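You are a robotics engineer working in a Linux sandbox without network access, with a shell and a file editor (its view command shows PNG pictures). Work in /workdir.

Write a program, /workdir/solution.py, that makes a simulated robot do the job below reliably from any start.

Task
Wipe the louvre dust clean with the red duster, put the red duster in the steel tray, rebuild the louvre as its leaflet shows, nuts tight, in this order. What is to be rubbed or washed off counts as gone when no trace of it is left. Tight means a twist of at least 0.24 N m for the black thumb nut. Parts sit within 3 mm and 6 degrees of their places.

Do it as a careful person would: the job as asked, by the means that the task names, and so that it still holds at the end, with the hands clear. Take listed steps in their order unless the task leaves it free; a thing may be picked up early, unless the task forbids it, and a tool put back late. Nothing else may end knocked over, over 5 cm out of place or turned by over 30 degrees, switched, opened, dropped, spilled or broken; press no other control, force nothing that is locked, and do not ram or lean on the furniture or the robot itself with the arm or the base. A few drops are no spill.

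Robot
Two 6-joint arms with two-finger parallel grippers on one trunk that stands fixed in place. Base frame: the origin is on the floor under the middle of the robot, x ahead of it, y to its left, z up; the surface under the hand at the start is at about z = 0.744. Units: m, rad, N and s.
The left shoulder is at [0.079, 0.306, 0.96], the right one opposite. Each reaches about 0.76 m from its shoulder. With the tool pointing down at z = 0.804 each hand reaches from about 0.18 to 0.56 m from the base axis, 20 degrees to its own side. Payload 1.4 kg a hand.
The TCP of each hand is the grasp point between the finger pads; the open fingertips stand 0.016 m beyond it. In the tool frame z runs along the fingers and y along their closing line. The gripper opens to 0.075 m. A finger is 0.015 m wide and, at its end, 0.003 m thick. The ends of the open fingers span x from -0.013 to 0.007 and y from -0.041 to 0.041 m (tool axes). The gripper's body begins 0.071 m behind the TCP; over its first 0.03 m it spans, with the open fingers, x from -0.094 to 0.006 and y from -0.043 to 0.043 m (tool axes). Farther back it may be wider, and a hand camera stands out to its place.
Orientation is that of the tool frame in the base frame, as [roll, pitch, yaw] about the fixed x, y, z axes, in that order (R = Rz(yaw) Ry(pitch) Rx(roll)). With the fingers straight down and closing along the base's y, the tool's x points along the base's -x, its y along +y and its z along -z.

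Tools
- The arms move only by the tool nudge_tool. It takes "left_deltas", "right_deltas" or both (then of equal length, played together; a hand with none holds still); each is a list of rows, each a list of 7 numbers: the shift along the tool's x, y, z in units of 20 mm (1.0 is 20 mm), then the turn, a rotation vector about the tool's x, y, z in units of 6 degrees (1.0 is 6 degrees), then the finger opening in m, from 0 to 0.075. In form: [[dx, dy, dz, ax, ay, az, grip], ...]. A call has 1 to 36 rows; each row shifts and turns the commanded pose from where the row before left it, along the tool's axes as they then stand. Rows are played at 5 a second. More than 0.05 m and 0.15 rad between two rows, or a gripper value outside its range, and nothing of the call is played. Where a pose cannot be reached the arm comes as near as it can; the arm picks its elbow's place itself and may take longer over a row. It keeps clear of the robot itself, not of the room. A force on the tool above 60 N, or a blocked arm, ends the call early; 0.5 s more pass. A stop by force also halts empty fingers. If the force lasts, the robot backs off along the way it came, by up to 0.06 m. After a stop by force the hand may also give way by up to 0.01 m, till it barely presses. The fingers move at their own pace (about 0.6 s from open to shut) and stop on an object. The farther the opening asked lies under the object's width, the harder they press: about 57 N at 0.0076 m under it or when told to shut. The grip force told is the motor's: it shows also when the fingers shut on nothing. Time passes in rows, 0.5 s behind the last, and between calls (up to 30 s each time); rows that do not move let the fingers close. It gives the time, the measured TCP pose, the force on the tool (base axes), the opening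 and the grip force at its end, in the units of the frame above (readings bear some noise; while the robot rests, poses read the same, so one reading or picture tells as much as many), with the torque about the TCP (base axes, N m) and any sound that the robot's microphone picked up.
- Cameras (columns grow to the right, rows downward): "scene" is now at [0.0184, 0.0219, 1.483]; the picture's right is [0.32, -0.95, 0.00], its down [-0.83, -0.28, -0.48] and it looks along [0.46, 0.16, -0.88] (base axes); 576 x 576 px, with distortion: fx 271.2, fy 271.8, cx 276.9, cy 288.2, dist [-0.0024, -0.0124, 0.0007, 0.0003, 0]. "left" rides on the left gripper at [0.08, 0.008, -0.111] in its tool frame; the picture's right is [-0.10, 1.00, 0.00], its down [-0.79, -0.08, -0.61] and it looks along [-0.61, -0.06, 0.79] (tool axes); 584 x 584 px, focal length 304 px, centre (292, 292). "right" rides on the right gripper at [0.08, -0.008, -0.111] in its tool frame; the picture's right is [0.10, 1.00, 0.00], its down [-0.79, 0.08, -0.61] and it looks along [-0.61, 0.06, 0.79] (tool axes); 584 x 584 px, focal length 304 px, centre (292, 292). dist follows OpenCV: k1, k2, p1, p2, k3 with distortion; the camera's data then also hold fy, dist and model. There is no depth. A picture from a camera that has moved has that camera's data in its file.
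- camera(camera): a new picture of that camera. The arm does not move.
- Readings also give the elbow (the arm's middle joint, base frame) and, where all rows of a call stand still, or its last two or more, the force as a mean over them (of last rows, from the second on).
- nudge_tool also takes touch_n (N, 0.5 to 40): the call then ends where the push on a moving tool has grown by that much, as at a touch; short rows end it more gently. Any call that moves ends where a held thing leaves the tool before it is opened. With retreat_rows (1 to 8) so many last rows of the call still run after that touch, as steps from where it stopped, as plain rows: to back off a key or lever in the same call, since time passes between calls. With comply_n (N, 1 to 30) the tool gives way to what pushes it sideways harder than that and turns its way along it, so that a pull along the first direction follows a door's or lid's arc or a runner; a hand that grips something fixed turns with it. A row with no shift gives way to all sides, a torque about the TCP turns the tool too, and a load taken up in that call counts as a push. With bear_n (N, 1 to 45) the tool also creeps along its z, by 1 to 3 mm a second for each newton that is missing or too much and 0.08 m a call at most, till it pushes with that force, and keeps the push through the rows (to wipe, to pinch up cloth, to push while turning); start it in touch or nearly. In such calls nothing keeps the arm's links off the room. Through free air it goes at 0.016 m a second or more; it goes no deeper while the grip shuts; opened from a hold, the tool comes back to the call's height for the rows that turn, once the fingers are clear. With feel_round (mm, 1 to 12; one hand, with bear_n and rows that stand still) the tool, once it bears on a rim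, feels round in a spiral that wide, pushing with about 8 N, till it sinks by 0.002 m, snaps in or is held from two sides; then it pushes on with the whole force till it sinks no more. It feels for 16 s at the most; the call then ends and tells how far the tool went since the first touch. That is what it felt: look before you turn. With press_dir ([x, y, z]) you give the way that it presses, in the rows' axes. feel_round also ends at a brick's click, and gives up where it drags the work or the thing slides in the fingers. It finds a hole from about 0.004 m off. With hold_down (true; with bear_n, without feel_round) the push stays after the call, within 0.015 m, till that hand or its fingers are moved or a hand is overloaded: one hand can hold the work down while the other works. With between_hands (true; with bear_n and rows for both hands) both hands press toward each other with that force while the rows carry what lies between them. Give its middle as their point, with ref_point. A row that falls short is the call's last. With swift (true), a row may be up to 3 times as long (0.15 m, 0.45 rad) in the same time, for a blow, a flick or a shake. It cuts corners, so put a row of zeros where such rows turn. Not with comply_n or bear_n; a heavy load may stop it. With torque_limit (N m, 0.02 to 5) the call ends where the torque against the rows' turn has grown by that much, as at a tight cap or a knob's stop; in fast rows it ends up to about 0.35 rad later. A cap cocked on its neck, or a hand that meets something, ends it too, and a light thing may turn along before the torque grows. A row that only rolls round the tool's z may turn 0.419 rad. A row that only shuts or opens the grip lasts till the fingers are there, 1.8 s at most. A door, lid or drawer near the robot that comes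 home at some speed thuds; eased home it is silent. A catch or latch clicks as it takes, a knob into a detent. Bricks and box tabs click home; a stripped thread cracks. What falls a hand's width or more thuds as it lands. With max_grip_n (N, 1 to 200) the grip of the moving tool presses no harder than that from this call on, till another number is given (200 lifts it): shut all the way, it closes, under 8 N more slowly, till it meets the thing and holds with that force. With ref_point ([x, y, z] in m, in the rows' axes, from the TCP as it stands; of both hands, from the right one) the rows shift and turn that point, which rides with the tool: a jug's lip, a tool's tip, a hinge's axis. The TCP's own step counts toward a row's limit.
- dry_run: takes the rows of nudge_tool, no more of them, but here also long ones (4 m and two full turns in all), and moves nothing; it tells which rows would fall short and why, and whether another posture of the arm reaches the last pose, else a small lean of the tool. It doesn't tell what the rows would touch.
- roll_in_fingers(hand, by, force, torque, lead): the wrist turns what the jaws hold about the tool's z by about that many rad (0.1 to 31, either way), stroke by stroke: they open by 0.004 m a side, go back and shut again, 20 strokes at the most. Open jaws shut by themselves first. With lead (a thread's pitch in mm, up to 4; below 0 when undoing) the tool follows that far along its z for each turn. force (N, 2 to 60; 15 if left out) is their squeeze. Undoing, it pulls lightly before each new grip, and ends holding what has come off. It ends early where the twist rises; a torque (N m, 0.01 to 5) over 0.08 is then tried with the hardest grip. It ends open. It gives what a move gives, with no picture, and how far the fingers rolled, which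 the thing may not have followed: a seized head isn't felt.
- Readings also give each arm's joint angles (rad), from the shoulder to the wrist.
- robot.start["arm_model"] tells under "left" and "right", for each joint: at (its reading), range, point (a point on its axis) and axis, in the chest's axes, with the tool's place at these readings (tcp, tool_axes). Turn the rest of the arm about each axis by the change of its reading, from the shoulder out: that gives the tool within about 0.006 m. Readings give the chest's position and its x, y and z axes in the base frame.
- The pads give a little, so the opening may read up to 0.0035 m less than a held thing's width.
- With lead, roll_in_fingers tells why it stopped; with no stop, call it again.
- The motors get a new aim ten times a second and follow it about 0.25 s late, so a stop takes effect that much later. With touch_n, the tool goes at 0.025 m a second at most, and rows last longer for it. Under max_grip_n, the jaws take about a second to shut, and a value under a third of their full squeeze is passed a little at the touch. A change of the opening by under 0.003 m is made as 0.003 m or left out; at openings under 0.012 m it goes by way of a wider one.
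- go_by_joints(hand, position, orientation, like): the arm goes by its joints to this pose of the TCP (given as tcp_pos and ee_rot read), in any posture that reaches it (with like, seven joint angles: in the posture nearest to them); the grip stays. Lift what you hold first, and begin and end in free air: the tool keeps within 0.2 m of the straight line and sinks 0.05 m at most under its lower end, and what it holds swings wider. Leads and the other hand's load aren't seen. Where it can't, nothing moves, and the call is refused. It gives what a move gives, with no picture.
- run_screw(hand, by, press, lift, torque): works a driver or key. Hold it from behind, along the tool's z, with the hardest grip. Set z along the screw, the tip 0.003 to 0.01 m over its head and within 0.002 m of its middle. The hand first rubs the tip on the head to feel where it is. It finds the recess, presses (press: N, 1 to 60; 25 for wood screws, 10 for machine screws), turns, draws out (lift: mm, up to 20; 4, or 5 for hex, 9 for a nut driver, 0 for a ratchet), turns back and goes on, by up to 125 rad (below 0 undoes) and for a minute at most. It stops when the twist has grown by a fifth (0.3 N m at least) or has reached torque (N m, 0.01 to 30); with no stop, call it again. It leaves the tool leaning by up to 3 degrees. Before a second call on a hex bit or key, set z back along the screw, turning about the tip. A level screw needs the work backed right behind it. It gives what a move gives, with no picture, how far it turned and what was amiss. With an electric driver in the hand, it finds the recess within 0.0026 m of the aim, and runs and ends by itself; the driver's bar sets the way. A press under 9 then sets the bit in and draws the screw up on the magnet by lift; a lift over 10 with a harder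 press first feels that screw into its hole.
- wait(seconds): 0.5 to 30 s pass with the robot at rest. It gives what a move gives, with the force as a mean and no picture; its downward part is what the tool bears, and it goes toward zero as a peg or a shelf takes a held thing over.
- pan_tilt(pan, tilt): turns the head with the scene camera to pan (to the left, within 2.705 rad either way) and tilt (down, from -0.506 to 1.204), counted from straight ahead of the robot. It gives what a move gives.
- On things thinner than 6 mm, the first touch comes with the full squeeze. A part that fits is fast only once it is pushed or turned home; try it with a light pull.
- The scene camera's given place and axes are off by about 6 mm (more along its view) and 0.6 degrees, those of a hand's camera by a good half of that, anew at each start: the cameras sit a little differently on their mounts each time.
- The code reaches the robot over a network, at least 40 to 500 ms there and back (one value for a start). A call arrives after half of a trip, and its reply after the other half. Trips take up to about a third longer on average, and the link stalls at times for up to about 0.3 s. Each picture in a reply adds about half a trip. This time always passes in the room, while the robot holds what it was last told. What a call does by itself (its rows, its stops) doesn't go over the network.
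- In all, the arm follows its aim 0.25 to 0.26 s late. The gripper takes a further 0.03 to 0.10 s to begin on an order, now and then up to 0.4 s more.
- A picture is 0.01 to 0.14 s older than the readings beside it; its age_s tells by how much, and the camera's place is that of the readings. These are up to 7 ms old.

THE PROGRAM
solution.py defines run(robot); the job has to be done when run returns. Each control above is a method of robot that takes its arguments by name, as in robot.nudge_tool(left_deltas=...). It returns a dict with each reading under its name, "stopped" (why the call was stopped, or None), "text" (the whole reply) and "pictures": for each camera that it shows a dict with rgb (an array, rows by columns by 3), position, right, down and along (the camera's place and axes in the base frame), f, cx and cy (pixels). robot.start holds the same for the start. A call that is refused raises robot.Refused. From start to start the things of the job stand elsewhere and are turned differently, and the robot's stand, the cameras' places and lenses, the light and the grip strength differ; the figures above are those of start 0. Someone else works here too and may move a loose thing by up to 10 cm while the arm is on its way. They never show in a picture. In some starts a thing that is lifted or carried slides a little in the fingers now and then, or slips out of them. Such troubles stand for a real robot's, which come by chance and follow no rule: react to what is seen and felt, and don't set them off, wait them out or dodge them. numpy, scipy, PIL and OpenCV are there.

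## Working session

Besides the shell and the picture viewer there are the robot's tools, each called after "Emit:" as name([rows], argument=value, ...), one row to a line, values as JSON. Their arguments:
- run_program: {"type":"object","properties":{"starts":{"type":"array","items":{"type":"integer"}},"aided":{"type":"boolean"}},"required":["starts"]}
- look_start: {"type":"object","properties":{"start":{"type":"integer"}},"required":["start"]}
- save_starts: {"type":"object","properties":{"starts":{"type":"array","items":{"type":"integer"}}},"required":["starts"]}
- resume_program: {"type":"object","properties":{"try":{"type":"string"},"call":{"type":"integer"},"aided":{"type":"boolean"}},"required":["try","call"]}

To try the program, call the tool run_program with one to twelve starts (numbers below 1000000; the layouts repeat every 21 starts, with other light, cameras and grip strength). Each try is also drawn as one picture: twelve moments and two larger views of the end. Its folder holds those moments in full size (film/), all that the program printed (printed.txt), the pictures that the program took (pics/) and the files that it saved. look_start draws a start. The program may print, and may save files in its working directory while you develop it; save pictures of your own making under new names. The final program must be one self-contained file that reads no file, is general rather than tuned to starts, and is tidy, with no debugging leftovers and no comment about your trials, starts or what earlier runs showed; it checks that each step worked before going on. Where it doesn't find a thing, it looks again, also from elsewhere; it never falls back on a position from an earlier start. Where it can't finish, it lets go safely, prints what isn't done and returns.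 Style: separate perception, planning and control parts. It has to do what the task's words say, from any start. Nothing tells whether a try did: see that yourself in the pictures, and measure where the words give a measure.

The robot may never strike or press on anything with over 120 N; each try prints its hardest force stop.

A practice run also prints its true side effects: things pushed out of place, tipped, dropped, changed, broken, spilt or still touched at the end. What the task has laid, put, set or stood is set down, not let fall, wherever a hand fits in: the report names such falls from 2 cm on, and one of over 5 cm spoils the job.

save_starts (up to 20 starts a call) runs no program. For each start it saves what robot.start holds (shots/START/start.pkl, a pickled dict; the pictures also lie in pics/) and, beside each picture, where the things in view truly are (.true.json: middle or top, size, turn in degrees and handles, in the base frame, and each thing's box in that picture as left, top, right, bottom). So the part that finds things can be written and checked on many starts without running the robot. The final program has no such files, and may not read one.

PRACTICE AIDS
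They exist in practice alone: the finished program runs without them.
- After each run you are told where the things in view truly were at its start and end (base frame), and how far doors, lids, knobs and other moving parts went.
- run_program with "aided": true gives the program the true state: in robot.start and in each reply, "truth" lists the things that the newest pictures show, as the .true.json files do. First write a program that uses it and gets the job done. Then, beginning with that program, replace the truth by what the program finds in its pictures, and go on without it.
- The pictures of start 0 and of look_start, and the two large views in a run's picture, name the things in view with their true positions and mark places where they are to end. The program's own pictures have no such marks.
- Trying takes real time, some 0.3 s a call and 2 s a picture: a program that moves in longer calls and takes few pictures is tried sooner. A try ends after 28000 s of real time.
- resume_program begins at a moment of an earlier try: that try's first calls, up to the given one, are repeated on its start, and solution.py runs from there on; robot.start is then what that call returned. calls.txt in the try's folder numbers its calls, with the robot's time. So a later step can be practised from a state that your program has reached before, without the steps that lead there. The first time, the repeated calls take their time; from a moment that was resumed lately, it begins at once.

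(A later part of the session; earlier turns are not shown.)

```bash
cd /workdir && cat src/85_handling.py
```

```text
# ======================================================================================================
# Control: taking parts up and fitting them
# ======================================================================================================


class Seat:
    """How a kind of part goes into its place, and where an end of it may stay (aside, up) if it does not.

    Lengths are in mm, and heights count from where the part ends.
    """

    def __init__(self, part, tones, misfits, clear, entry, rest=0, play=0.8, bias=0, leads_with=0, pitch=0, shown_at=0):
        self.part, self.tones, self.pitch = part, tones, pitch * DEG
        self.misfits = [np.array([0, aside, up]) * MM for aside, up in misfits]
        self.clear, self.entry, self.rest, self.play, self.bias, self.shown_at = np.array([clear, entry, rest, play, bias, shown_at]) * MM
        self.key = pose([leads_with * MM, 0, -part.size[2]])

    def holds(self, goal, place):
        """Whether a part that is seen at this place is down in the seat."""
        misses = ends_of(self.part, inv(goal) @ place) - ends_of(self.part, pose())
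        return bool(np.abs(misses[:, 1]).max() < 0.004 and misses[:, 2].max() < max(0.0045, self.clear / 4))


SEATS = {seat.part: seat for seat in (
    Seat(VANE, ["light", "yellow"], [(0, 26)], clear=26, entry=22, play=1.1, bias=1.4, shown_at=15),
    Seat(BAR, ["dark", "blue"], [(0, 8), (5, 8), (-5, 8)], clear=8, entry=8, shown_at=-14),
    Seat(STRIP, ["blue", "dark"], [(0, 20), (20, 0), (-20, 0)], clear=20, entry=20, leads_with=-148.5, pitch=-4),
    Seat(NUT, ["dark"], [], clear=14, entry=14, rest=5.5, bias=0.8))}


class Fitter:
    """Takes rigid parts up, sets them down and works them into their seats."""

    SAG = 0.012
    BEFORE_GRASP = [(-25, 0, 60), (-25, 0, 80), (-10, 0, 60), (0, 0, 60), (0, 0, 80), (0, 0, 100)]
    AFTER_RELEASE = np.array([(ahead, aside, up) for aside in (100, 70, 40) for up in (60, 90) for ahead in (-15, 10, -45)])

    def __init__(self, workplace):
        self.workplace, self.room = workplace, workplace.room
        self.grasp = self.in_hand = None
        self.misgrasps = self.misfits = 0

    @property
    def holding(self):
        if self.grasp is None:
            return False
        width, height = self.grasp.thing.part.size[1:]
        return 0.45 * width < self.grasp.arm.opening < 1.35 * width + height * abs(self.grasp.hold[2, 1])

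    def seen_again(self, thing, picture):
        """All things of this kind that a picture shows round the place of this one."""
        if not thing.on_frame:
            return self.workplace.take_stock(picture, [thing.part], self.room.area_round(place_of(thing.place), 0.11 + thing.part.size[0] / 2))
        fit = Fit(picture, thing.part, thing.place, spread((0.3, 0.5, 1), (3, 3, 1)), tones=SEATS[thing.part].tones)
        if fit.share < 0.45:
            return []
        thing.place = fit.place
        self.room.things.append(thing)
        return [thing]

    def look_closely(self, plan):
        """The thing that a plan is for, as the hand's camera sees it from just above, or else from farther off."""
        arm, thing = plan.arm, plan.thing
        self.workplace.use(arm)
        self.workplace.travel(arm, lookout(self.room, arm.calibration, plan.tool, self.BEFORE_GRASP), grip=Hand.OPEN)
        self.room.things.remove(thing)
        found = self.seen_again(thing, self.workplace.picture(arm))
        found = found or self.seen_again(thing, self.workplace.look(arm, thing.box().corners(), nearest=0.2))
        if not found:
            self.workplace.refuted.append(place_of(thing.place))
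            raise Trouble(f"the {thing.part.name} is not where it was seen")
        return min(found, key=lambda other: norm(place_of(inv(thing.place) @ other.place) / thing.part.size))

    def plan(self, things, goals):
        """A grasp for one of the goals; else one for a stopover; else a drag. Also tells whether it is the first."""
        part, arms = things[0].part, self.workplace.arms
        direct = plan = best_grasp(self.room, arms, things, goals)
        places = stopovers(self.room, arms, part, goals) if np.isinf(plan.cost) else []
        if places:
            plan = best_grasp(self.room, arms, things, places, rough=True)
        if np.isinf(plan.cost) and part is NUT:
            plan = min((Drag(self.room, arm, nut, goals + places) for arm in arms for nut in things), key=lambda drag: drag.cost)
        if np.isinf(plan.cost):
            self.room.things = [thing for thing in self.room.things if thing not in things]
            raise Trouble(f"no hand can get at the {part.name}")
        return plan, plan is direct

    def take(self, things, goals):
        """Picks up the handiest of these things in such a way that it can go to one of the goals."""
        last = None
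        for _ in range(10):
            plan, direct = self.plan(things, goals)
            if not (last and last.arm is plan.arm and norm(untwist(inv(last.tool) @ plan.tool) * np.repeat([0.03, 1], 3)) < 0.03):
                things, last = [self.look_closely(plan)], plan
                continue
            if direct:
                return self.pick(plan)
            if isinstance(plan, Drag):
                self.drag(plan)
            else:
                self.pick(plan)
                self.set_down()
            last = None
        raise Trouble(f"the {things[0].part.name} does not come to hand")

    def drag(self, plan):
        arm, tool = plan.arm, plan.tool
        arm.glide(raised(tool, 0.02), 0.0, step=0.008)
        arm.settle(raised(tool, 0.02), 0.002)
        arm.press(tool)
        arm.press(shifted(tool, plan.way), step=0.008)
        arm.glide(within_reach(arm.calibration, shifted(tool, 0.9 * plan.way + HOVER * UP)), step=0.008)
        plan.thing.place = shifted(plan.thing.place, 0.8 * plan.way)

    def pick(self, grasp):
        arm, thing, tool = grasp.arm, grasp.thing, raised(grasp.tool, -0.002 * min(self.misgrasps, 2))
        above = raised(tool, grasp.grip.depth + 0.01)
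        arm.glide(raised(tool, HOVER - 0.01), grasp.grip.opening, step=0.01)
        arm.glide(above, step=0.008)
        arm.settle(above, 0.0015)
        for _ in range(2):
            arm.press(tool)
            if abs(arm.miss(tool)[5]) < 0.002:
                break
        arm.set_fingers(0, grasp.grip.force)
        self.grasp, self.room.held, self.misfits = grasp, thing, 0
        self.misgrasps = 0 if self.holding else self.misgrasps + 1
        self.in_hand = grasp.grip.between_pads(inv(arm.tool) @ thing.place @ grasp.turn, arm.opening)
        if self.holding:
            self.room.bare_stands += [(thing.part, box) for box in thing.stand]
            thing.stand = []
            arm.glide(raised(tool, HOVER), step=0.008)
        if not self.holding:
            raise Trouble(f"the fingers did not get the {thing.part.name}")

    def carry(self, height):
        """Brings the part over its goal and sees how it sits in the fingers."""
        arm, part, tool = self.grasp.arm, self.grasp.thing.part, self.grasp.goal @ inv(self.in_hand)
        seat = SEATS[part]
        tool = shifted(tool, seat.shown_at * self.grasp.goal[:3, 0])
        self.workplace.travel(arm, raised(tool, max(height + 0.02, 0.055)), apply(self.in_hand, part.skin() - self.SAG * UP))
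        for lift in (0, 0.008):
            arm.glide(raised(tool, height + lift), step=0.008)
            picture = self.workplace.picture(arm)
            if not self.holding:
                raise Trouble(f"the {part.name} has slipped out of the fingers")
            place = held_place(picture, part, arm.tool @ self.in_hand, arm.tool @ pose(Grip.PAD), seat.tones, 0.04 if lift or self.misfits else 0.022)
            if place is not None:
                self.in_hand = inv(arm.tool) @ place
                break

    def set_down(self):
        """Lowers the part onto a flat place."""
        self.carry(0.025)
        self.grasp.arm.glide(raised(self.grasp.goal @ inv(self.in_hand), 0.025))
        self.grasp.arm.press(raised(self.grasp.goal @ inv(self.in_hand), -0.002))
        self.release()

    def put_aside(self):
        """Sets the part down at a stopover that this grasp reaches, or else where it was taken from."""
        arm, thing = self.grasp.arm, self.grasp.thing
        places = [place @ turn for place in stopovers(self.room, self.workplace.arms, thing.part, [self.grasp.goal]) for turn in self.grasp.grip.turns]
        places = np.array([thing.place @ self.grasp.turn] + places)
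        costs = hand_costs(self.room, arm.calibration, raised(places @ inv(self.in_hand), 0.006), arm.opening + 0.008, [thing])
        self.grasp.goal = places[np.argmin(np.r_[10, costs[1:]])]
        self.set_down()

    def insert(self):
        """Works the part into its seat. Tells whether it has gone in far enough to be let go."""
        arm, seat = self.grasp.arm, SEATS[self.grasp.thing.part]
        key, hold = self.grasp.goal @ seat.key, inv(self.in_hand @ seat.key)
        entering, point = key @ pose([seat.bias, 0, 0], rot_about(1, seat.pitch)) @ hold, place_of(inv(hold))
        self.misfits += 1
        arm.poise(raised(entering, seat.clear + 0.004), point, seat.play)
        if not self.work_in(entering, point, seat):
            return False
        if seat.part is STRIP:
            return self.swing_onto_far_stud(key, hold)
        arm.press(raised(entering, seat.rest - 0.003))
        if arm.miss(entering)[5] > seat.rest + 0.003:
            arm.play(arm.led(shifted(entering, np.c_[np.tile(circle(0.003, count=6), (2, 1)), np.full(12, seat.rest - 0.003)])))
            arm.press(raised(entering, seat.rest - 0.003))
        return self.holding and arm.miss(entering)[5] < seat.clear - 0.001

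    def work_in(self, tool, point, seat):
        """Presses the part past the height at which it enters its seat; where it stays on top, it feels round ever wider."""
        arm = self.grasp.arm
        for reach in (0, 0.004) if seat.part is NUT else (0, 0.004, 0.007):
            if reach:
                arm.comb(raised(tool, arm.miss(tool)[5] + 0.001), point, reach)
            arm.press(shifted(tool, np.r_[bool(reach) * arm.miss(tool)[3:5], seat.entry - 0.01]))
            miss = (apply(arm.tool, [point]) - apply(tool, [point]))[0]
            if miss[2] < seat.entry - 0.0048:
                return norm(miss[:2]) < 0.009
        return miss[2] < seat.entry - 0.0015 if seat.part is BAR else self.is_caught(tool, point)

    def is_caught(self, tool, point):
        """Whether the seat keeps a point of the part from moving sideways. A part that has slid in the fingers is in sooner."""
        arm, places = self.grasp.arm, []
        tool, aside = raised(tool, arm.miss(tool)[5] + 0.001), 0.008 * self.grasp.goal[:3, 1]
        for side in (1, -1, 0):
            arm.press(shifted(tool, side * aside), step=0.004)
            places.append(apply(arm.tool, [point])[0])
        return norm(places[0] - places[1]) < 0.007

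    def swing_onto_far_stud(self, key, hold):
        """With the strip on its near stud, swings it about that stud until it is seen to lie flat and straight."""
        arm, low = self.grasp.arm, raised(key, 0.001)
        arm.press(low @ hold)
        for swing in (1.0, 1.7, 2.5, 3.2):
            yaws = swing * DEG * np.sin(np.arange(1, 17) * np.pi / 8)
            arm.play(arm.led(low @ flat_pose(0, 0, 0, yaws) @ hold))
            fit = Fit(self.workplace.picture(arm), STRIP, self.grasp.goal, spread((0.5, 2.5, 1.2), 0.7), key, tones=SEATS[STRIP].tones)
            if fit.share > 0.45 and fit.place[2, 3] - self.grasp.goal[2, 3] < 0.0075:
                return abs(fit.motion[2]) < 1.8 * DEG
        return False

    def release(self):
        arm, thing = self.grasp.arm, self.grasp.thing
        arm.play([arm.q, arm.q], [arm.grip, thing.part.size[1] + 0.009])
        thing.place, self.grasp, self.room.held = self.grasp.goal, None, None
        arm.glide(raised(arm.tool, 0.04), step=0.008)

    def sits_right(self, arm, tool, part, goal, rest=0.0):
        """Looks at a seat from both sides of the tool pose that served it. Tells whether the part is down in it."""
        seat, pictures = SEATS[part], []
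        self.workplace.use(arm)
        for side in (1, -1):
            view = lookout(self.room, arm.calibration, tool, self.AFTER_RELEASE * [1, side, 1], steeply=True)
            self.workplace.travel(arm, view, grip=Hand.OPEN)
            pictures.append(self.workplace.picture(arm))
        self.room.things = [thing for thing in self.room.things if not (thing.part is part and SEARCHES[part].overlap(goal, thing.place))]
        screens = [thing.box() for thing in self.room.things if thing.fitted]
        seen = seated_place(pictures, part, raised(goal, rest), seat.misfits, seat.tones, screens)
        if seen is None:
            return False
        fitted = seat.holds(raised(goal, rest), seen)
        self.room.things.append(Thing(part, goal if fitted else seen, fitted))
        return fitted


class NutDriver:
    """Turns a nut down its stud stroke by stroke. The light grip slips before it could harm the thread."""

    RUNNING_GRIP, TIGHTENING_GRIP = 20, 50
    SEATED, TIGHT = 0.14, 0.45
    ROW_TURN = 0.25

    def __init__(self, workplace, nut):
        self.turning = min((Turning(workplace.room, arm, nut) for arm in workplace.arms),
                           key=lambda turning: turning.cost + 0.4 * turning.arm.parked)
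        if np.isinf(self.turning.cost):
            raise Trouble("no hand can turn the nut")
        self.arm, self.yaw = self.turning.arm, (self.turning.first + self.turning.last) / 2
        workplace.use(self.arm)
        workplace.travel(self.arm, raised(self.turning.tools(self.yaw), HOVER), grip=Hand.OPEN)
        workplace.picture(self.arm)
        self.arm.glide(raised(self.turning.tools(self.yaw), 0.025), Turning.OPENING, step=0.008)
        self.arm.settle(raised(self.turning.tools(self.yaw), 0.025), 0.002)
        self.arm.press(self.turning.tools(self.yaw))

    def sweep(self, start, end):
        return np.linspace(start, end, int(abs(end - start) / self.ROW_TURN) + 2)[1:]

    def stroke(self, start, end, force):
        """Opens, goes round to the start, shuts and turns to the end. Tells whether the nut held back."""
        back, forth = np.r_[self.yaw, self.sweep(self.yaw, start)], np.r_[start, self.sweep(start, end)]
        joints = self.arm.led(self.turning.tools(np.r_[back, forth]))
        joints[0] = self.arm.aimed_joints
        grips = np.r_[np.full(len(back), Turning.OPENING), np.zeros(len(forth))]
        slipped = not self.arm.play(joints, grips, may_stop=True, swift=True, max_grip_n=force)
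        self.yaw = min(forth, key=lambda yaw: norm(self.arm.miss(self.turning.tools(yaw))[:3]))
        return slipped or self.arm.moment[2] > self.SEATED

    def tighten(self):
        """Turns on in small steps with a firm grip. Tells whether the nut stood the twist that makes it tight."""
        start = min(self.turning.first, (self.turning.first + self.turning.last) / 2 + 0.35)
        self.stroke(start, start, self.TIGHTENING_GRIP)
        for _ in range(7):
            yaws = np.linspace(self.yaw, self.yaw - 0.11, 4)[1:]
            self.arm.play(self.arm.led(self.turning.tools(yaws)), may_stop=True)
            self.yaw = yaws[-1]
            if self.arm.moment[2] > self.TIGHT:
                return True
        return False

    def run_down(self):
        first, last = self.turning.first, self.turning.last
        strokes = range(int(9 * 2 * np.pi / (first - last)))
        tight = any(self.stroke(first, last, self.RUNNING_GRIP) and self.tighten() for _ in strokes) or self.tighten()
        self.arm.play([self.arm.q, self.arm.q], [self.arm.grip, Turning.OPENING], may_stop=True)
        self.arm.glide(raised(self.arm.tool, 0.04), Turning.OPENING, step=0.008)
        return tight


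# ======================================================================================================
# Control: working with the duster
# ======================================================================================================


class Wiper:
    """Pinches the duster up, wipes with it and lays it down."""

    ALOFT = 0.14
    LANES = np.array([(128, -132), (128, 132), (138, 132), (138, -132), (146, -132), (146, 132), (133, 132), (133, -132)]) * MM

    def __init__(self, workplace):
        self.workplace, self.room, self.arm = workplace, workplace.room, None

    def aloft(self, tool):
        return within_reach(self.arm.calibration, raised(tool, self.ALOFT - tool[2, 3]))

    def load(self):
        hanging = place_of(self.arm.tool) + np.array([(0.04, 0, -0.1), (-0.04, 0, -0.1), (0, 0.04, -0.1), (0, -0.04, -0.1)])
        return apply(inv(self.arm.tool), hanging)

    def has_duster(self):
        """Whether the duster hangs from the fingers; if not, where it lies is no longer known."""
        if self.arm is not None and self.arm.opening < 0.002:
            picture = self.workplace.picture(self.arm)
            red = picture.share_of("red", apply(self.arm.tool, np.stack(grid((0.012, 0.018), span(0.006, 0.003), [0.016]), -1)))
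            if not red or red < 0.3:
                self.room.things.remove(self.room.held)
                self.arm = self.room.held = None
        return self.arm is not None

    def pinches(self):
        self.workplace.find({DUSTER: 1})
        if not self.room.all_of(DUSTER):
            raise Trouble("the duster is not to be found")
        return {arm: Pinch(self.room, arm, self.room.all_of(DUSTER)[0]) for arm in self.workplace.arms}

    def take(self, pinch):
        arm, cloth = pinch.arm, pinch.cloth
        if np.isinf(pinch.cost):
            self.room.things.remove(cloth)
            raise Trouble("no hand can get at the duster")
        self.workplace.use(arm)
        self.workplace.travel(arm, within_reach(arm.calibration, raised(pinch.tool, 0.09)), grip=Hand.OPEN)
        red = self.workplace.picture(arm).share_of("red", cloth.points[norm(cloth.points - place_of(pinch.tool)) < 0.06])
        if red is not None and red < 0.65:
            self.room.things.remove(cloth)
            raise Trouble("the duster is not where it was seen")
        arm.glide(raised(pinch.tool, 0.05), Pinch.OPENING, step=0.01)
        arm.press(pinch.tool)
        arm.set_fingers(0)
        self.arm, self.room.held = arm, cloth
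        arm.glide(raised(pinch.tool, HOVER), step=0.012)
        arm.glide(self.aloft(pinch.tool), step=0.02)
        if not self.has_duster():
            raise Trouble("the fingers did not get the duster")

    def fetch_for(self, points):
        """Gets the duster into a hand that reaches these points, by way of the other hand if need be."""
        costs = {arm: leaning(self.room, arm, points)[1] for arm in self.workplace.arms}
        if np.isinf(min(costs.values())):
            raise Trouble("no hand reaches there with the duster")
        for _ in range(3):
            if not self.has_duster():
                pinches = self.pinches()
                self.take(pinches[min(pinches, key=lambda arm: pinches[arm].cost + min(costs[arm], 12))])
            if np.isfinite(costs[self.arm]):
                return
            self.lay(self.meeting_place())
        raise Trouble("the duster cannot be handed over")

    def meeting_place(self):
        """Where this hand can lay the duster down and the other can pinch it up."""
        other = self.workplace.other(self.arm)
        spots = free_spots(self.room, [arm.calibration for arm in self.workplace.arms], 0.05, most=8)
        loose = [thing.box() for thing in self.room.things if thing.part is not DUSTER]
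        spots += [spot for spot in np.array([(0, v, TABLE) for v in (-0.06, -0.03, 0, 0.03)]) if self.room.distance(spot[None, None], loose)[0] > 0.045]
        costs = [leaning(self.room, self.arm, [spot + 0.02 * UP])[1] + Pinch(self.room, other, Cloth(spot[None], np.ones(1))).cost for spot in spots]
        if not np.isfinite(costs).any():
            raise Trouble("there is no place to hand the duster over")
        return spots[np.argmin(costs)]

    def lay(self, spot):
        """Lowers the duster onto a spot, lets go and looks where it lies."""
        arm, tips = self.arm, spot + 0.02 * UP
        tool = on_fingertips(tips, leaning(self.room, arm, [tips])[0])
        self.workplace.travel(arm, self.aloft(tool), self.load())
        arm.glide(raised(tool, HOVER), step=0.015)
        arm.press(tool, step=0.01)
        arm.set_fingers(0.035)
        self.room.things.remove(self.room.held)
        arm.glide(raised(tool, HOVER), Hand.OPEN, step=0.01)
        arm.glide(self.aloft(tool), step=0.02)
        self.arm = self.room.held = None
        self.workplace.overview([DUSTER, TRAY])

    def stroke_ends(self):
        return np.c_[self.LANES, np.full(len(self.LANES), 0.008)]

    def wipe(self, depth):
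        """Lands the duster on the far rail so that it trails inward, and strokes to and fro along the band."""
        arm = self.arm
        axes = leaning(self.room, arm, self.stroke_ends())[0]
        self.workplace.travel(arm, self.aloft(on_fingertips(np.array([0.06, -0.06, 0]), axes)), self.load())
        arm.press(on_fingertips(np.r_[self.LANES[0], 0.012], axes), step=0.015)
        path = np.vstack([np.linspace(a, b, int(norm(b - a) / 0.02) + 2)[1:] for a, b in zip(self.LANES, self.LANES[1:])])
        arm.play(arm.led(on_fingertips(np.c_[path, np.full(len(path), -depth)], axes)))
        arm.glide(self.aloft(arm.tool), step=0.02)

    def dust_left(self):
        """Looks at the band from several places, past the duster. Tells whether any dust shows."""
        clean, dusty = np.zeros(len(BAND)), np.zeros(len(BAND))
        for v in (-0.07, 0.07, -0.13, 0.13, 0.0):
            if ((clean > 0) & (clean >= dusty)).mean() > 0.997:
                break
            joints, _ = viewpoint(self.room, self.arm.calibration, self.arm.q, [(0.15, v, 0)], nearest=0.2, gap=0.01, load=self.load())
            if joints is not None:
                self.arm.play(self.workplace.way_to(self.arm, joints, self.load()))
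                seen, dust = dust_in(self.workplace.picture(self.arm))
                clean, dusty = clean + (seen & ~dust), dusty + dust
        return (dusty > clean).sum() > 5
```

```bash
cd /workdir && cat src/90_job.py
```

```text
# ======================================================================================================
# The job
# ======================================================================================================


class Job:
    """The task's steps in their order. Each one checks its result, and raises Trouble to be tried again."""

    TRIES = 7
    STOCK = {DUSTER: 1, TRAY: 1, STRIP: 2, VANE: 9, BAR: 1, NUT: 4}

    def __init__(self, robot):
        self.robot, self.workplace, self.at_seat = robot, None, None
        self.steps = [("finding the louvre and its parts", "look_round"), ("wiping the dust off", "wipe"),
                      ("putting the duster in the tray", "stow_duster"), ("clearing the frame's opening", "clear_opening")]
        self.steps += [(f"fitting vane {i + 1}", "fit", VANE, pose([0, v, 0])) for i, v in enumerate(SLOTS)]
        self.steps += [("fitting the tie bar", "fit", BAR, flat_pose(0, 0, 0.008, np.pi / 2))]
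        self.steps += [(f"fitting the {name} trim strip", "fit", STRIP, flat_pose(u, 0, 0.006, np.pi / 2))
                       for name, u in (("far", STUDS[0, 0]), ("near", STUDS[2, 0]))]
        self.steps += [(f"fitting and tightening nut {i + 1}", "screw_on", pose([*stud, 0.019])) for i, stud in enumerate(STUDS)]

    def look_round(self):
        if self.workplace is None:
            self.workplace = Workplace(self.robot)
            self.room, self.fitter, self.wiper = self.workplace.room, Fitter(self.workplace), Wiper(self.workplace)
        self.workplace.clear_view()
        self.workplace.find(self.STOCK)

    def wipe(self):
        for depth in (0.003, 0.006, 0.009):
            self.wiper.fetch_for(self.wiper.stroke_ends())
            self.wiper.wipe(depth)
            if not self.wiper.dust_left():
                return
        raise Trouble("some dust is still to be seen")

    def stow_duster(self):
        self.workplace.find({TRAY: 1})
        if not self.room.all_of(TRAY):
            raise Trouble("the tray is not to be found")
        tray = self.room.all_of(TRAY)[0]
        floor = place_of(tray.place) - (TRAY.size[2] - 0.004) * UP
        self.wiper.fetch_for([floor + 0.02 * UP])
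        self.wiper.lay(floor)
        if not self.room.all_of(TRAY):
            self.room.things.append(tray)
        if not any(cloth.lies_in(self.room.all_of(TRAY)[0]) for cloth in self.room.all_of(DUSTER)):
            raise Trouble("the duster does not lie inside the tray")

    def clear_opening(self):
        """Nuts that lie inside the frame would be shut in by the vanes, so they are set aside first."""
        opening = np.stack(grid((-0.07, 0.07), (-0.13, 0.13), [TABLE]), -1)
        arm = self.workplace.nearest_arm(np.zeros(3))
        for _ in range(5):
            self.workplace.use(arm)
            self.workplace.take_stock(self.workplace.look(arm, opening, nearest=0.18), [NUT], np.array([-0.1, 0.1, -0.16, 0.16]))
            inside = [nut for nut in self.room.all_of(NUT) if (np.abs(place_of(nut.place)[:2]) < (0.085, 0.135)).all()]
            if not inside:
                return
            spots = free_spots(self.room, [arm.calibration], 0.05) or free_spots(self.room, [arm.calibration], 0.03)
            self.fitter.take(inside, [pose(spot + NUT.size[2] * UP) for spot in spots])
            self.fitter.set_down()
        raise Trouble("a nut still lies inside the frame")

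    def fetch(self, part, goal):
        self.workplace.find({part: 1})
        things = self.room.all_of(part)
        if not things:
            raise Trouble(f"no {part.name} is to be found")
        things = [thing for thing in things if thing.on_frame] or things
        if part is VANE:
            things = sorted(things, key=lambda thing: -thing.place[1, 3])[:1]
        self.fitter.take(things, [goal])

    def fit(self, part, goal):
        """After a try that got as far as the seat, looks there first, so that no seat gets a second part."""
        fitter, seat = self.fitter, SEATS[part]
        if fitter.holding and fitter.misfits > 1 and part is not VANE:
            fitter.put_aside()
        elif not fitter.holding and self.at_seat and fitter.sits_right(*self.at_seat, part, goal, seat.rest):
            return
        if not fitter.holding:
            self.fetch(part, goal)
        fitter.carry(seat.clear + 0.012)
        self.at_seat = fitter.grasp.arm, fitter.grasp.goal @ fitter.grasp.hold
        if not fitter.insert():
            raise Trouble(f"the {part.name} does not go into its seat")
        fitter.release()
        if not fitter.sits_right(*self.at_seat, part, goal, seat.rest):
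            raise Trouble(f"the {part.name} is not seen down in its seat")

    def screw_on(self, goal):
        self.fit(NUT, goal)
        nut = min(self.room.all_of(NUT, fitted=True), key=lambda nut: norm(place_of(nut.place) - place_of(goal)))
        driver = NutDriver(self.workplace, nut)
        self.at_seat = driver.arm, driver.arm.tool
        tight = driver.run_down()
        if not (self.fitter.sits_right(*self.at_seat, NUT, goal) and tight):
            raise Trouble("the nut has not come down tight")

    def recover(self):
        """Backs the hands off the work, and forgets a part that a hand has lost."""
        if self.fitter.grasp and not self.fitter.holding:
            self.fitter.grasp.arm.set_fingers(self.fitter.grasp.arm.opening + 0.012)
            self.room.things.remove(self.room.held)
            self.fitter.grasp = self.room.held = None
        for arm in self.workplace.arms:
            if arm.tool[2, 3] < 0.06:
                arm.press(within_reach(arm.calibration, raised(arm.tool, 0.07 - arm.tool[2, 3])), step=0.008)

    def do(self, action, *arguments):
        """Tries a step a few times. Gives what was wrong in the end, or None."""
        problem = self.at_seat = None
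        for attempt in range(self.TRIES):
            try:
                if attempt and self.workplace:
                    self.recover()
                return getattr(self, action)(*arguments)
            except Trouble as trouble:
                problem = str(trouble)
        return problem

    def finish(self):
        """Puts down what a hand may still hold, and takes the hands clear."""
        self.recover()
        if self.fitter.holding:
            self.fitter.put_aside()
        if self.wiper.has_duster():
            self.wiper.lay(place_of(self.room.held.place) - DUSTER.size[2] * UP)
        for arm in self.workplace.arms:
            self.workplace.park(arm)

    def run(self):
        problem = None
        while self.steps and not problem:
            problem = self.do(*self.steps[0][1:])
            if not problem:
                self.steps.pop(0)
        if self.workplace:
            self.do("finish")
        if problem:
            print(f"Not done, as {problem}: " + ", ".join(step[0] for step in self.steps) + ".")


def run(robot):
    Job(robot).run()
```

```bash
cd /workdir && cat src/60_room.py src/70_arm.py src/80_cell.py
```

```text
# ======================================================================================================
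# Planning: what stands in the room, and how to keep clear of it
# ======================================================================================================


class Room:
    """All that a hand must not run into, as blocks."""

    BODY_MARGIN = 0.006
    WRIST_RADIUS = 0.045

    def __init__(self, base):
        self.platform = Box(base @ pose([0.036, 0, 0.882]), (0.24, 0.83, 0.05))
        self.table = np.array([-0.15, 0.3, -0.4, 0.4])
        self.leaflet, self.idle_arm, self.things, self.bare_stands, self.held = [], [], [], [], None

    def all_of(self, part, fitted=False):
        return [thing for thing in self.things if thing.part is part and thing.fitted == fitted]

    def tall_blocks(self, without=()):
        """The leaflet, the robot itself, and the walls, which may begin right behind the table and to its left."""
        walls = [Box.between(-2, 2, self.table[3] + 0.01, 2, -1, 2), Box.between(self.table[1] + 0.01, 2, -2, 2, -1, 2)]
        return walls + self.leaflet + [self.platform] + [block for block in self.idle_arm if block not in without]

    def blocks(self, without=()):
        return self.tall_blocks(without) + self.low_blocks(without)

    def low_blocks(self, without=()):
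        loose = [thing.box() for thing in self.things if thing not in without and thing is not self.held]
        return FRAME_BLOCKS + STUD_BLOCKS + FRAME_FEET + loose + [box for _, box in self.bare_stands] + [box for thing in self.things for box in thing.stand]

    def all_but(self, part):
        """Blocks for all on the table that is known not to be a loose part of this kind."""
        others = [thing for thing in self.things if (thing.part is not part or thing.fitted) and thing.part is not DUSTER]
        stands = [box for thing in others if thing.part is not part for box in thing.stand]
        stands += [box for owner, box in self.bare_stands if owner is not part]
        return FRAME_BLOCKS + STUD_BLOCKS + FRAME_FEET + self.leaflet + stands + [thing.box(0.002) for thing in others]

    def area_round(self, point, reach):
        return np.clip(np.repeat(point[:2], 2) + reach * np.array([-1, 1, -1, 1]), np.repeat(self.table[::2], 2), np.repeat(self.table[1::2], 2))

    @staticmethod
    def distance(points, blocks, limit=0.07):
        """For each row of points, how near it comes to a block; nothing counts beyond the limit."""
        nearest = np.full(len(points), limit)
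        middles = points.mean(1)
        sizes = norm(points - middles[:, None]).max(1)
        for block in blocks:
            near = block.distance(middles) < sizes + nearest
            if near.any():
                nearest[near] = np.minimum(nearest[near], block.distance(points[near]).min(1))
        return nearest

    def clearance(self, tools, opening, without=(), load=None, table=True):
        """How far the hand, and the points of a load in tool axes, stay from everything at each pose."""
        fingers, body = Hand.skin(opening)
        fingers, body = apply(tools, fingers if load is None else np.vstack([fingers, load])), apply(tools, body)
        blocks = self.blocks(without)
        wrist = apply(tools, [Kinematics.TOOL_TO_WRIST, (-0.044, 0, -0.24)])
        gaps = [self.distance(fingers, blocks), self.distance(body, blocks) - self.BODY_MARGIN,
                self.distance(wrist, self.tall_blocks(without), 0.12) - self.WRIST_RADIUS, body[..., 2].min(1) - TABLE - self.BODY_MARGIN]
        return np.min(gaps + [fingers[..., 2].min(1) - TABLE] * table, 0)


def eased(count):
    return (1 - np.cos(np.pi * np.arange(1, count + 1) / count)) / 2


def route(room, calibration, start, goal, opening, load=None):
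    """Joint angles from start to goal, arched as little as keeps the hand clear; and how clear it stays."""
    shares = np.linspace(0, 1, 41)
    straight = start + np.outer(shares, goal - start)
    arch = np.sin(np.pi * shares)[:, None] ** 0.8
    best = None
    for lift, draw in ((0, 0), (0.08, 0), (0.16, 0), (0.16, 0.12), (0.3, 0.1), (0.3, 0.3), (0.45, 0.15), (0.5, 0.45), (0.7, 0.5)):
        path = straight + arch * [0, -lift, draw, lift - draw, 0, 0]
        path = np.clip(path, Kinematics.LOW + 0.02, Kinematics.HIGH - 0.02)
        tools = calibration.tool(path)
        gaps = room.clearance(tools, opening, load=load)
        travel = np.r_[0, np.cumsum(norm(np.diff(place_of(tools), axis=0)))]
        wanted = np.minimum(0.025, np.minimum(gaps[0] + 0.15 * travel, gaps[-1] + 0.15 * (travel[-1] - travel)))
        lack = (wanted - gaps).max()
        if best is None or lack < best[0] - 0.001:
            best = lack, path, gaps.min()
        if lack < 0.002:
            break
    return best[1:]


def parking_place(room, calibration):
    """The hand drawn in beside its shoulder, swung as far outward as the room allows."""
    kinematics = calibration.kinematics
    swings = kinematics.side * np.arange(90, -21, -10) * DEG
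    tools = pose(kinematics.root + np.c_[0.24 * np.cos(swings), 0.24 * np.sin(swings), np.full(len(swings), 0.03)],
                 tool_axes(swings, 5 * DEG))
    joints = kinematics.inverse(tools)
    gaps = np.minimum.accumulate(room.clearance(calibration.tool(joints), Hand.OPEN)[::-1])[::-1]
    return joints[np.argmax(gaps >= min(0.04, gaps.max()))]


def viewpoint(room, calibration, now, points, yaw=None, nearest=0.13, gap=0.03, load=None):
    """Joint angles from which the camera sees the points steeply and large; and a cost, infinite if there are none."""
    points = np.atleast_2d(points)
    middle = points.mean(0)
    outward = middle - place_of(calibration.root)
    heading = np.arctan2(outward[1], outward[0])
    yaws, tilts, distances, leads = grid(heading + span(105, 15) * DEG, np.arange(0, 46, 9) * DEG,
                                         nearest * 1.2 ** np.arange(7), np.array([8, 16, 24]) * DEG)
    axes = tool_axes(yaws, tilts)
    rays = (axes @ np.c_[-np.sin(leads), 0 * leads, np.cos(leads)][..., None])[..., 0]
    tools = pose(middle - rays * distances[:, None] - axes @ place_of(calibration.mount), axes)
    joints = calibration.rough_joints(tools)
    seen = apply(inv(tools @ calibration.mount), points)
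    seen = seen[..., :2] / np.maximum(seen[..., 2:], 1e-3)
    missed = ((np.abs(seen[..., 0]) > 0.88) | (seen[..., 1] < -0.88) | (seen[..., 1] > -0.17)).mean(1)
    costs = 1.5 * (tilts + leads) ** 2 + 1.5 * np.log(distances / nearest) + 8 * missed + 0.15 * norm(joints - now)
    costs += 0.2 * np.abs(yaws - heading) if yaw is None else np.abs(wrap(yaws - yaw))
    costs[(calibration.kinematics.slack(joints) < 0.08) | (norm(place_of(tools)[:, :2] - place_of(calibration.root)[:2]) < 0.17)] = np.inf
    for batch in np.array_split(np.argsort(costs)[:np.isfinite(costs).sum()], 12):
        clear = batch[room.clearance(tools[batch], Hand.OPEN, load=load) > gap] if len(batch) else batch
        if len(clear):
            return joints[clear[0]], costs[clear[0]]
    return None, np.inf


# ======================================================================================================
# Control: moving one arm
# ======================================================================================================


class Trouble(Exception):
    """A step did not go as it should."""


class Arm:
    """Plays joint paths as rows of nudge_tool and keeps track of the commanded pose.

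    The joints stick a few millimetres short of their aim. Rocking them ever less about the aim
    brings them to rest on it.
    """

    ROW_SHIFT, ROW_TURN, ROWS = 0.045, 0.14, 36
    LAG = np.array([5, 13, 8, 7, 8, 8]) * 0.001
    STIFFNESS = np.array([250, 250, 250, 60, 30, 30])
    ROCKING = np.array([0.6, 0, 0, 0, 1, 1])
    SETTLING = np.r_[np.linspace(0.022, 0.004, 8) * (-1) ** np.arange(8), 0]

    def __init__(self, robot, name, side):
        self.robot, self.name, self.kinematics = robot, name, Kinematics(side)
        self.calibration, self.whites, self.parked, self.lag = None, [], False, self.LAG
        self.take(robot.start)
        self.aim, self.grip = self.reading, Hand.OPEN
        self.told_mount = inv(self.reading) @ Picture(robot.start["pictures"][name]).told

    def take(self, reply):
        def value(key):
            return reply[f"{self.name}_{key}"]

        self.reading = pose(value("tcp_pos"), Rotation.from_euler("xyz", value("ee_rot")).as_matrix())
        self.q = self.kinematics.inverse(self.reading)
        self.opening, self.squeeze = value("gripper_width"), value("gripper_force")
        self.force, self.moment = np.array(value("wrist_force")), np.array(value("moment"))
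        self.angles, self.stopped = value("joint angles"), reply["stopped"]

    @property
    def tool(self):
        return self.calibration.tool(self.q)

    @property
    def aimed_joints(self):
        return self.kinematics.inverse(self.aim)

    def links(self):
        joints = apply(self.calibration.base(self.calibration.values), self.kinematics.chain(self.q)[0])
        return [(joints[i], joints[i + 1]) for i in (1, 2, 3)]

    def blocks(self):
        """The links and the hand, with some room round them."""
        hand = Box(self.tool @ pose([0.005, 0, 0.03]), (0.24, 0.15, 0.26))
        return [Box.round_line(a, b, 0.05) for a, b in self.links()] + [hand]

    def silhouette(self):
        """Convex sets of points that cover the arm in a picture."""
        ball = np.array([way for way in itertools.product((-1, 0, 1), repeat=3) if any(way)])
        ball = 0.058 * ball / norm(ball)[:, None]
        hand = Hand.blocks_in_view(self.opening) + [Hand.MOTOR.corners(), np.vstack([Hand.CAMERA.corners(), Hand.MOTOR.corners()[:4]])]
        return [np.vstack([a + ball, b + ball]) for a, b in self.links()] + [apply(self.tool, points) for points in hand]

    def rows_to(self, joints, grips, longest):
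        aims, rows, last = self.kinematics.forward(joints), [], self.aim
        for aim, grip in zip(aims, grips):
            step = untwist(inv(last) @ aim)
            pieces = int(max(norm(step[3:]) / self.ROW_SHIFT, norm(step[:3]) / self.ROW_TURN) / longest) + 1
            for piece in blend(last, aim, np.arange(1, pieces + 1) / pieces):
                step = untwist(inv(last) @ piece)
                rows.append(([*step[3:] / 0.02, *step[:3] / (6 * DEG), grip], piece))
                last = piece
        return rows

    def anchor(self):
        """Rows count from the commanded pose, which no reading tells and which the robot may shift. This sets it anew."""
        orientation = Rotation.from_matrix(self.aim[:3, :3]).as_euler("xyz")
        try:
            self.take(self.robot.go_by_joints(hand=self.name, position=place_of(self.aim).tolist(),
                                              orientation=orientation.tolist(), like=list(self.angles)))
        except self.robot.Refused:
            if norm(place_of(self.reading) - place_of(self.aim)) > 0.012:
                self.aim = self.reading

    def play(self, joints, grip=None, may_stop=False, **options):
        """Runs through joint angles, one row each. Tells whether all rows ran."""
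        grips = np.broadcast_to(self.grip if grip is None else grip, len(joints)).clip(0, Hand.OPEN)
        rows = self.rows_to(np.asarray(joints), grips, 3 if options.get("swift") else 1)
        self.parked = False
        for first in range(0, len(rows), self.ROWS):
            deltas, aims = zip(*rows[first:first + self.ROWS])
            try:
                self.take(self.robot.nudge_tool(**{f"{self.name}_deltas": np.round(deltas, 6).tolist()}, **options))
            except self.robot.Refused as refusal:
                raise Trouble(f"a move was refused: {refusal}") from None
            self.aim, self.grip = self.reading if self.stopped else aims[-1], deltas[-1][6]
            if self.stopped and may_stop:
                return False
            if self.stopped:
                raise Trouble(f"the {self.name} arm stopped: {self.stopped}")
        return True

    def paced(self, path, speed=1.0):
        """A dense joint path thinned out to rows that start and end gently."""
        steps = untwist(inv(self.kinematics.forward(path[:-1])) @ self.kinematics.forward(path[1:]))
        effort = np.r_[0, np.cumsum(np.maximum(norm(steps[:, 3:]) / self.ROW_SHIFT, norm(steps[:, :3]) / self.ROW_TURN) + 1e-9)]
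        count = int(1.25 * effort[-1] / speed) + 2
        shares = 0.6 * np.arange(1, count + 1) / count + 0.4 * eased(count)
        return np.stack([np.interp(shares * effort[-1], effort, column) for column in path.T], 1)

    def led(self, tools):
        """Rows through true poses, each joint's aim leading by as much as that joint lags."""
        joints = self.calibration.joints(tools)
        leads = [np.zeros(6)]
        for step in np.diff(np.vstack([self.q, joints]), axis=0):
            leads.append(np.clip(leads[-1] + step / 0.008, -1, 1))
        return joints + self.lag * leads[1:] * np.abs(leads[1:])

    def line(self, tool, step=0.005):
        way = untwist(inv(self.tool) @ tool)
        count = int(max(norm(way[3:]) / step, norm(way[:3]) / (6 * step))) + 1
        return self.led(blend(self.tool, tool, np.arange(1, count + 1) / count))

    def glide(self, tool, grip=None, step=0.005):
        """Moves straight to a true pose through free air, and learns from where the joints come to rest."""
        way = self.calibration.joints(tool) - self.q
        self.play(self.line(tool, step), grip)
        short = (self.calibration.joints(tool) - self.q) * np.sign(way)
        self.lag = np.clip(self.lag + 0.25 * np.clip(short, -0.006, 0.006) * (np.abs(way) > 0.025), 0.5 * self.LAG, 1.8 * self.LAG)

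    def press(self, tool, step=0.005):
        """Moves straight toward a pose that something may keep it from reaching."""
        self.play(self.line(tool, step))

    def miss(self, tool):
        """From a true pose to the tool's own: turn and shift, in the room's axes."""
        return np.r_[rotvec(self.tool[:3, :3] @ tool[:3, :3].T), place_of(self.tool) - place_of(tool)]

    def settle(self, tool, tolerance=0.0007, tries=4):
        """Rocks the joints that move the tool sideways, ever less, until they rest where this pose wants them."""
        joints = self.calibration.joints(tool)
        for _ in range(tries):
            aside = untwist(inv(tool) @ self.calibration.tool(np.where(self.ROCKING, self.q, joints)))
            if norm(aside[3:]) + 0.06 * norm(aside[:3]) < tolerance:
                break
            middle = np.where(self.ROCKING, joints, self.aimed_joints)
            self.play(middle + np.outer(self.SETTLING, self.ROCKING))

    def poise(self, tool, point, tolerance, tries=4):
        """Comes down to a pose until a point that rides with the tool is plumb above where it should be."""
        for attempt in range(tries):
            self.glide(raised(tool, 0.018), step=0.008)
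            self.settle(raised(tool, 0.018), tolerance, 2)
            self.glide(tool)
            if norm((apply(self.tool, [point]) - apply(tool, [point]))[0, :2]) < tolerance * (1 + attempt / 4):
                break

    def comb(self, tool, point, reach, force=3.5):
        """Bears down on a point of the tool and rubs it to and fro while creeping outward, so that no hole is missed."""
        count = 3 * int(2 * reach / 0.00075)
        track = np.c_[np.linspace(-reach, reach, count), (reach + 0.006) * np.cos(np.arange(count) * np.pi / 3)]
        tools = shifted(tool, track @ rot_about(2, heading_to(self.calibration, apply(tool, [point])[0]))[:, :2].T)
        self.play(self.led(raised(np.array([self.tool, tool, tools[0], tools[0]]), [0.005, 0.008, 0.008, 0.002])))
        joints = self.calibration.joints(tools)
        creep = np.sign(joints[-6:].sum(0) - joints[:6].sum(0)) * (self.ROCKING == 0)
        self.play(joints + self.lag * creep + force * self.kinematics.bearing_torques(self.q, point) / self.STIFFNESS)

    def set_fingers(self, opening, force=200):
        self.play([self.aimed_joints], opening, max_grip_n=force)


# ======================================================================================================
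# Control: looking, and moving through the room
# ======================================================================================================


SURVEY = [np.stack(grid(u + span(0.1, 0.025), v + span(0.125, 0.025), [TABLE]), -1)
          for u, v in ((0, 0.47), (0, 0.3), (0.24, 0.47), (0.26, 0.22), (0.26, 0), (0.26, -0.25), (0, -0.3), (0.03, -0.47))]


class Workplace:
    """The two arms, the cameras and what is known of the room. One arm works while the other is parked."""

    def __init__(self, robot):
        self.robot = robot
        self.arms = [Arm(robot, "left", 1), Arm(robot, "right", -1)]
        self.scene_whites, self.refuted = [], []
        self.base = inv(self.frame_in_base())
        self.room = Room(self.base)
        for arm in self.arms:
            mount = camera_mount(Picture(robot.start["pictures"][arm.name]), arm.reading, arm.opening)
            arm.calibration = Calibration(arm.kinematics, self.base, mount)
        self.room.table, self.room.leaflet = find_furniture(self.scene_picture(robot.start))

    def clear_view(self):
        """Parks both arms, turns the head to the frame and takes stock of the furniture."""
        frame = place_of(inv(self.base))
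        self.robot.pan_tilt(pan=float(np.arctan2(frame[1], frame[0] + 0.05) / 2), tilt=1.0)
        for arm in self.arms[::-1]:
            self.park(arm)
        table, self.room.leaflet = find_furniture(self.scene_picture())
        if table[3] > self.room.table[3] + 0.05:
            self.arms[0].parked = False
        self.room.table = np.r_[table[0], max(table[1], self.room.table[1]), table[2], max(table[3], self.room.table[3])]
        if not self.arms[0].parked:
            self.clear_view()

    def frame_in_base(self):
        place = find_frame(Picture(self.robot.start["pictures"]["scene"]))
        for pan in (0.0, 0.6, -0.6):
            if place is None:
                self.robot.pan_tilt(pan=pan, tilt=1.0)
                place = find_frame(Picture(self.robot.camera(camera="scene")["pictures"]["scene"]))
        if place is None:
            raise Trouble("the louvre's frame is not to be seen")
        return place

    def screens(self):
        """Blocks that may hide the frame's edges."""
        blocks = [thing.box(0.001) for thing in self.room.things if thing.fitted]
        return blocks + [Box(raised(block.middle, 0.011), (0.009, 0.009, 0.022)) for block in STUD_BLOCKS]

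    def register(self, picture, doubt, whites):
        """Sets a picture's camera pose by the frame's edges and its colours by the frame's white."""
        fit = Fit(picture, FRAME, pose(), doubt, picture.camera, self.screens())
        found = fit.matched > 40 and fit.share > 0.55
        if found:
            picture.camera = inv(fit.place) @ picture.camera
            white = white_in(picture, self.screens())
            whites += [] if white is None else [white]
        picture.balance(np.median(whites, 0) if whites else np.ones(3))
        return fit if found else None

    def scene_picture(self, reply=None):
        picture = Picture((reply or self.robot.camera(camera="scene"))["pictures"]["scene"])
        picture.camera = self.base @ picture.told
        picture.cover(self.arms[0].silhouette() + self.arms[1].silhouette() + [self.room.platform.corners()], 6)
        self.register(picture, spread(0.5, 5), self.scene_whites)
        return picture

    def picture(self, arm):
        """A picture from a hand's camera. Each one that shows the frame also improves the arm's calibration."""
        picture = Picture(self.robot.camera(camera=arm.name)["pictures"][arm.name])
        arm.q = arm.kinematics.inverse(picture.told @ inv(arm.told_mount))
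        picture.camera = arm.calibration.camera(arm.q)
        blocks = [apply(arm.tool, corners) for corners in Hand.blocks_in_view(arm.opening)]
        picture.cover(blocks, 3)
        picture.cover(self.other(arm).silhouette() + [self.room.platform.corners(0.01)], 10)
        fit = self.register(picture, 2.25 * arm.calibration.doubt(arm.q), arm.whites)
        if fit:
            arm.calibration.learn(arm.q, picture.camera, fit.information)
        return picture

    def way_to(self, arm, joints, load=None, grip=None):
        """Rows that take an arm to these joint angles round all that stands in the room."""
        opening = max(arm.opening, grip or 0)
        path, gap = route(self.room, arm.calibration, arm.aimed_joints, joints, opening, load)
        return arm.paced(path, 1.0 if load is None else 0.7)

    def travel(self, arm, tool, load=None, grip=None):
        arm.play(self.way_to(arm, arm.calibration.joints(tool), load, grip), grip)
        arm.anchor()

    def park(self, arm):
        if not arm.parked:
            self.room.idle_arm = self.other(arm).blocks()
            arm.play(self.way_to(arm, parking_place(self.room, arm.calibration)))
            arm.parked = True
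        self.room.idle_arm = arm.blocks()

    def other(self, arm):
        return self.arms[arm is self.arms[0]]

    def use(self, arm):
        """Clears the way for an arm, and calibrates it before its first work."""
        self.park(self.other(arm))
        if not arm.calibration.views:
            self.calibrate(arm)

    def look(self, arm, points, **wishes):
        joints, _ = viewpoint(self.room, arm.calibration, arm.q, points, **wishes)
        if joints is None:
            raise Trouble(f"the {arm.name} hand finds no place to look from")
        arm.play(self.way_to(arm, joints, grip=Hand.OPEN), Hand.OPEN)
        return self.picture(arm)

    def calibrate(self, arm):
        outward = -place_of(arm.calibration.root)
        heading, side = np.arctan2(outward[1], outward[0]), arm.kinematics.side
        whole = [(-0.1, -0.13, 0), (-0.1, 0.13, 0), (0.15, 0.13, 0), (0.15, -0.13, 0)]
        self.look(arm, whole, nearest=0.3, gap=0.06)
        for u, v, turn, nearest in ((0.06, 0.1, 55, 0.2), (-0.04, 0.1, -15, 0.17), (0.05, -0.06, -55, 0.2), (0.1, 0, 10, 0.24)):
            self.look(arm, (u, side * v, 0), yaw=heading + side * turn * DEG, nearest=nearest, gap=0.04)
        if len(arm.calibration.views) < 3:
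            raise Trouble(f"the {arm.name} camera does not find the frame")

    def take_stock(self, picture, parts, area=None):
        """Puts what a picture shows of these kinds of things in place of what was known of them there."""
        room, fresh = self.room, []
        area = room.table if area is None else area
        for part in parts:
            view = picture if part is DUSTER else picture.without(room.all_but(part))
            known = [thing for thing in room.all_of(part) if not thing.on_frame]
            found = things_in(view, part, area)
            for old in known:
                points = apply(old.place, part.skin())
                in_sight = view.shows(points) & (points[:, :2] > area[::2]).all(1) & (points[:, :2] < area[1::2]).all(1)
                if in_sight.mean() > 0.85 or any(new.is_same_as(old) for new in found):
                    room.things.remove(old)
            room.things += found
            fresh += found
        return fresh

    def overview(self, parts):
        for arm in self.arms:
            self.park(arm)
        picture = self.scene_picture()
        for thing in self.take_stock(picture, parts):
            if any(norm(place_of(thing.place) - place) < 0.015 for place in self.refuted):
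                self.room.things.remove(thing)
        return picture

    def nearest_arm(self, point):
        return min(self.arms, key=lambda arm: norm(place_of(arm.calibration.root) - point))

    def find(self, wanted):
        """Looks until as many loose things of each kind are known as wanted: from above, then with the hands."""
        def lacking():
            return [part for part, count in wanted.items() if len(self.room.all_of(part)) < count]

        if lacking():
            picture = self.overview(lacking())
            for points in sorted(SURVEY, key=lambda points: picture.shows(points, FRAME_BLOCKS).mean()):
                if lacking():
                    arm = self.nearest_arm(points.mean(0))
                    self.use(arm)
                    self.take_stock(self.look(arm, points, nearest=0.22, gap=0.05), lacking())
```

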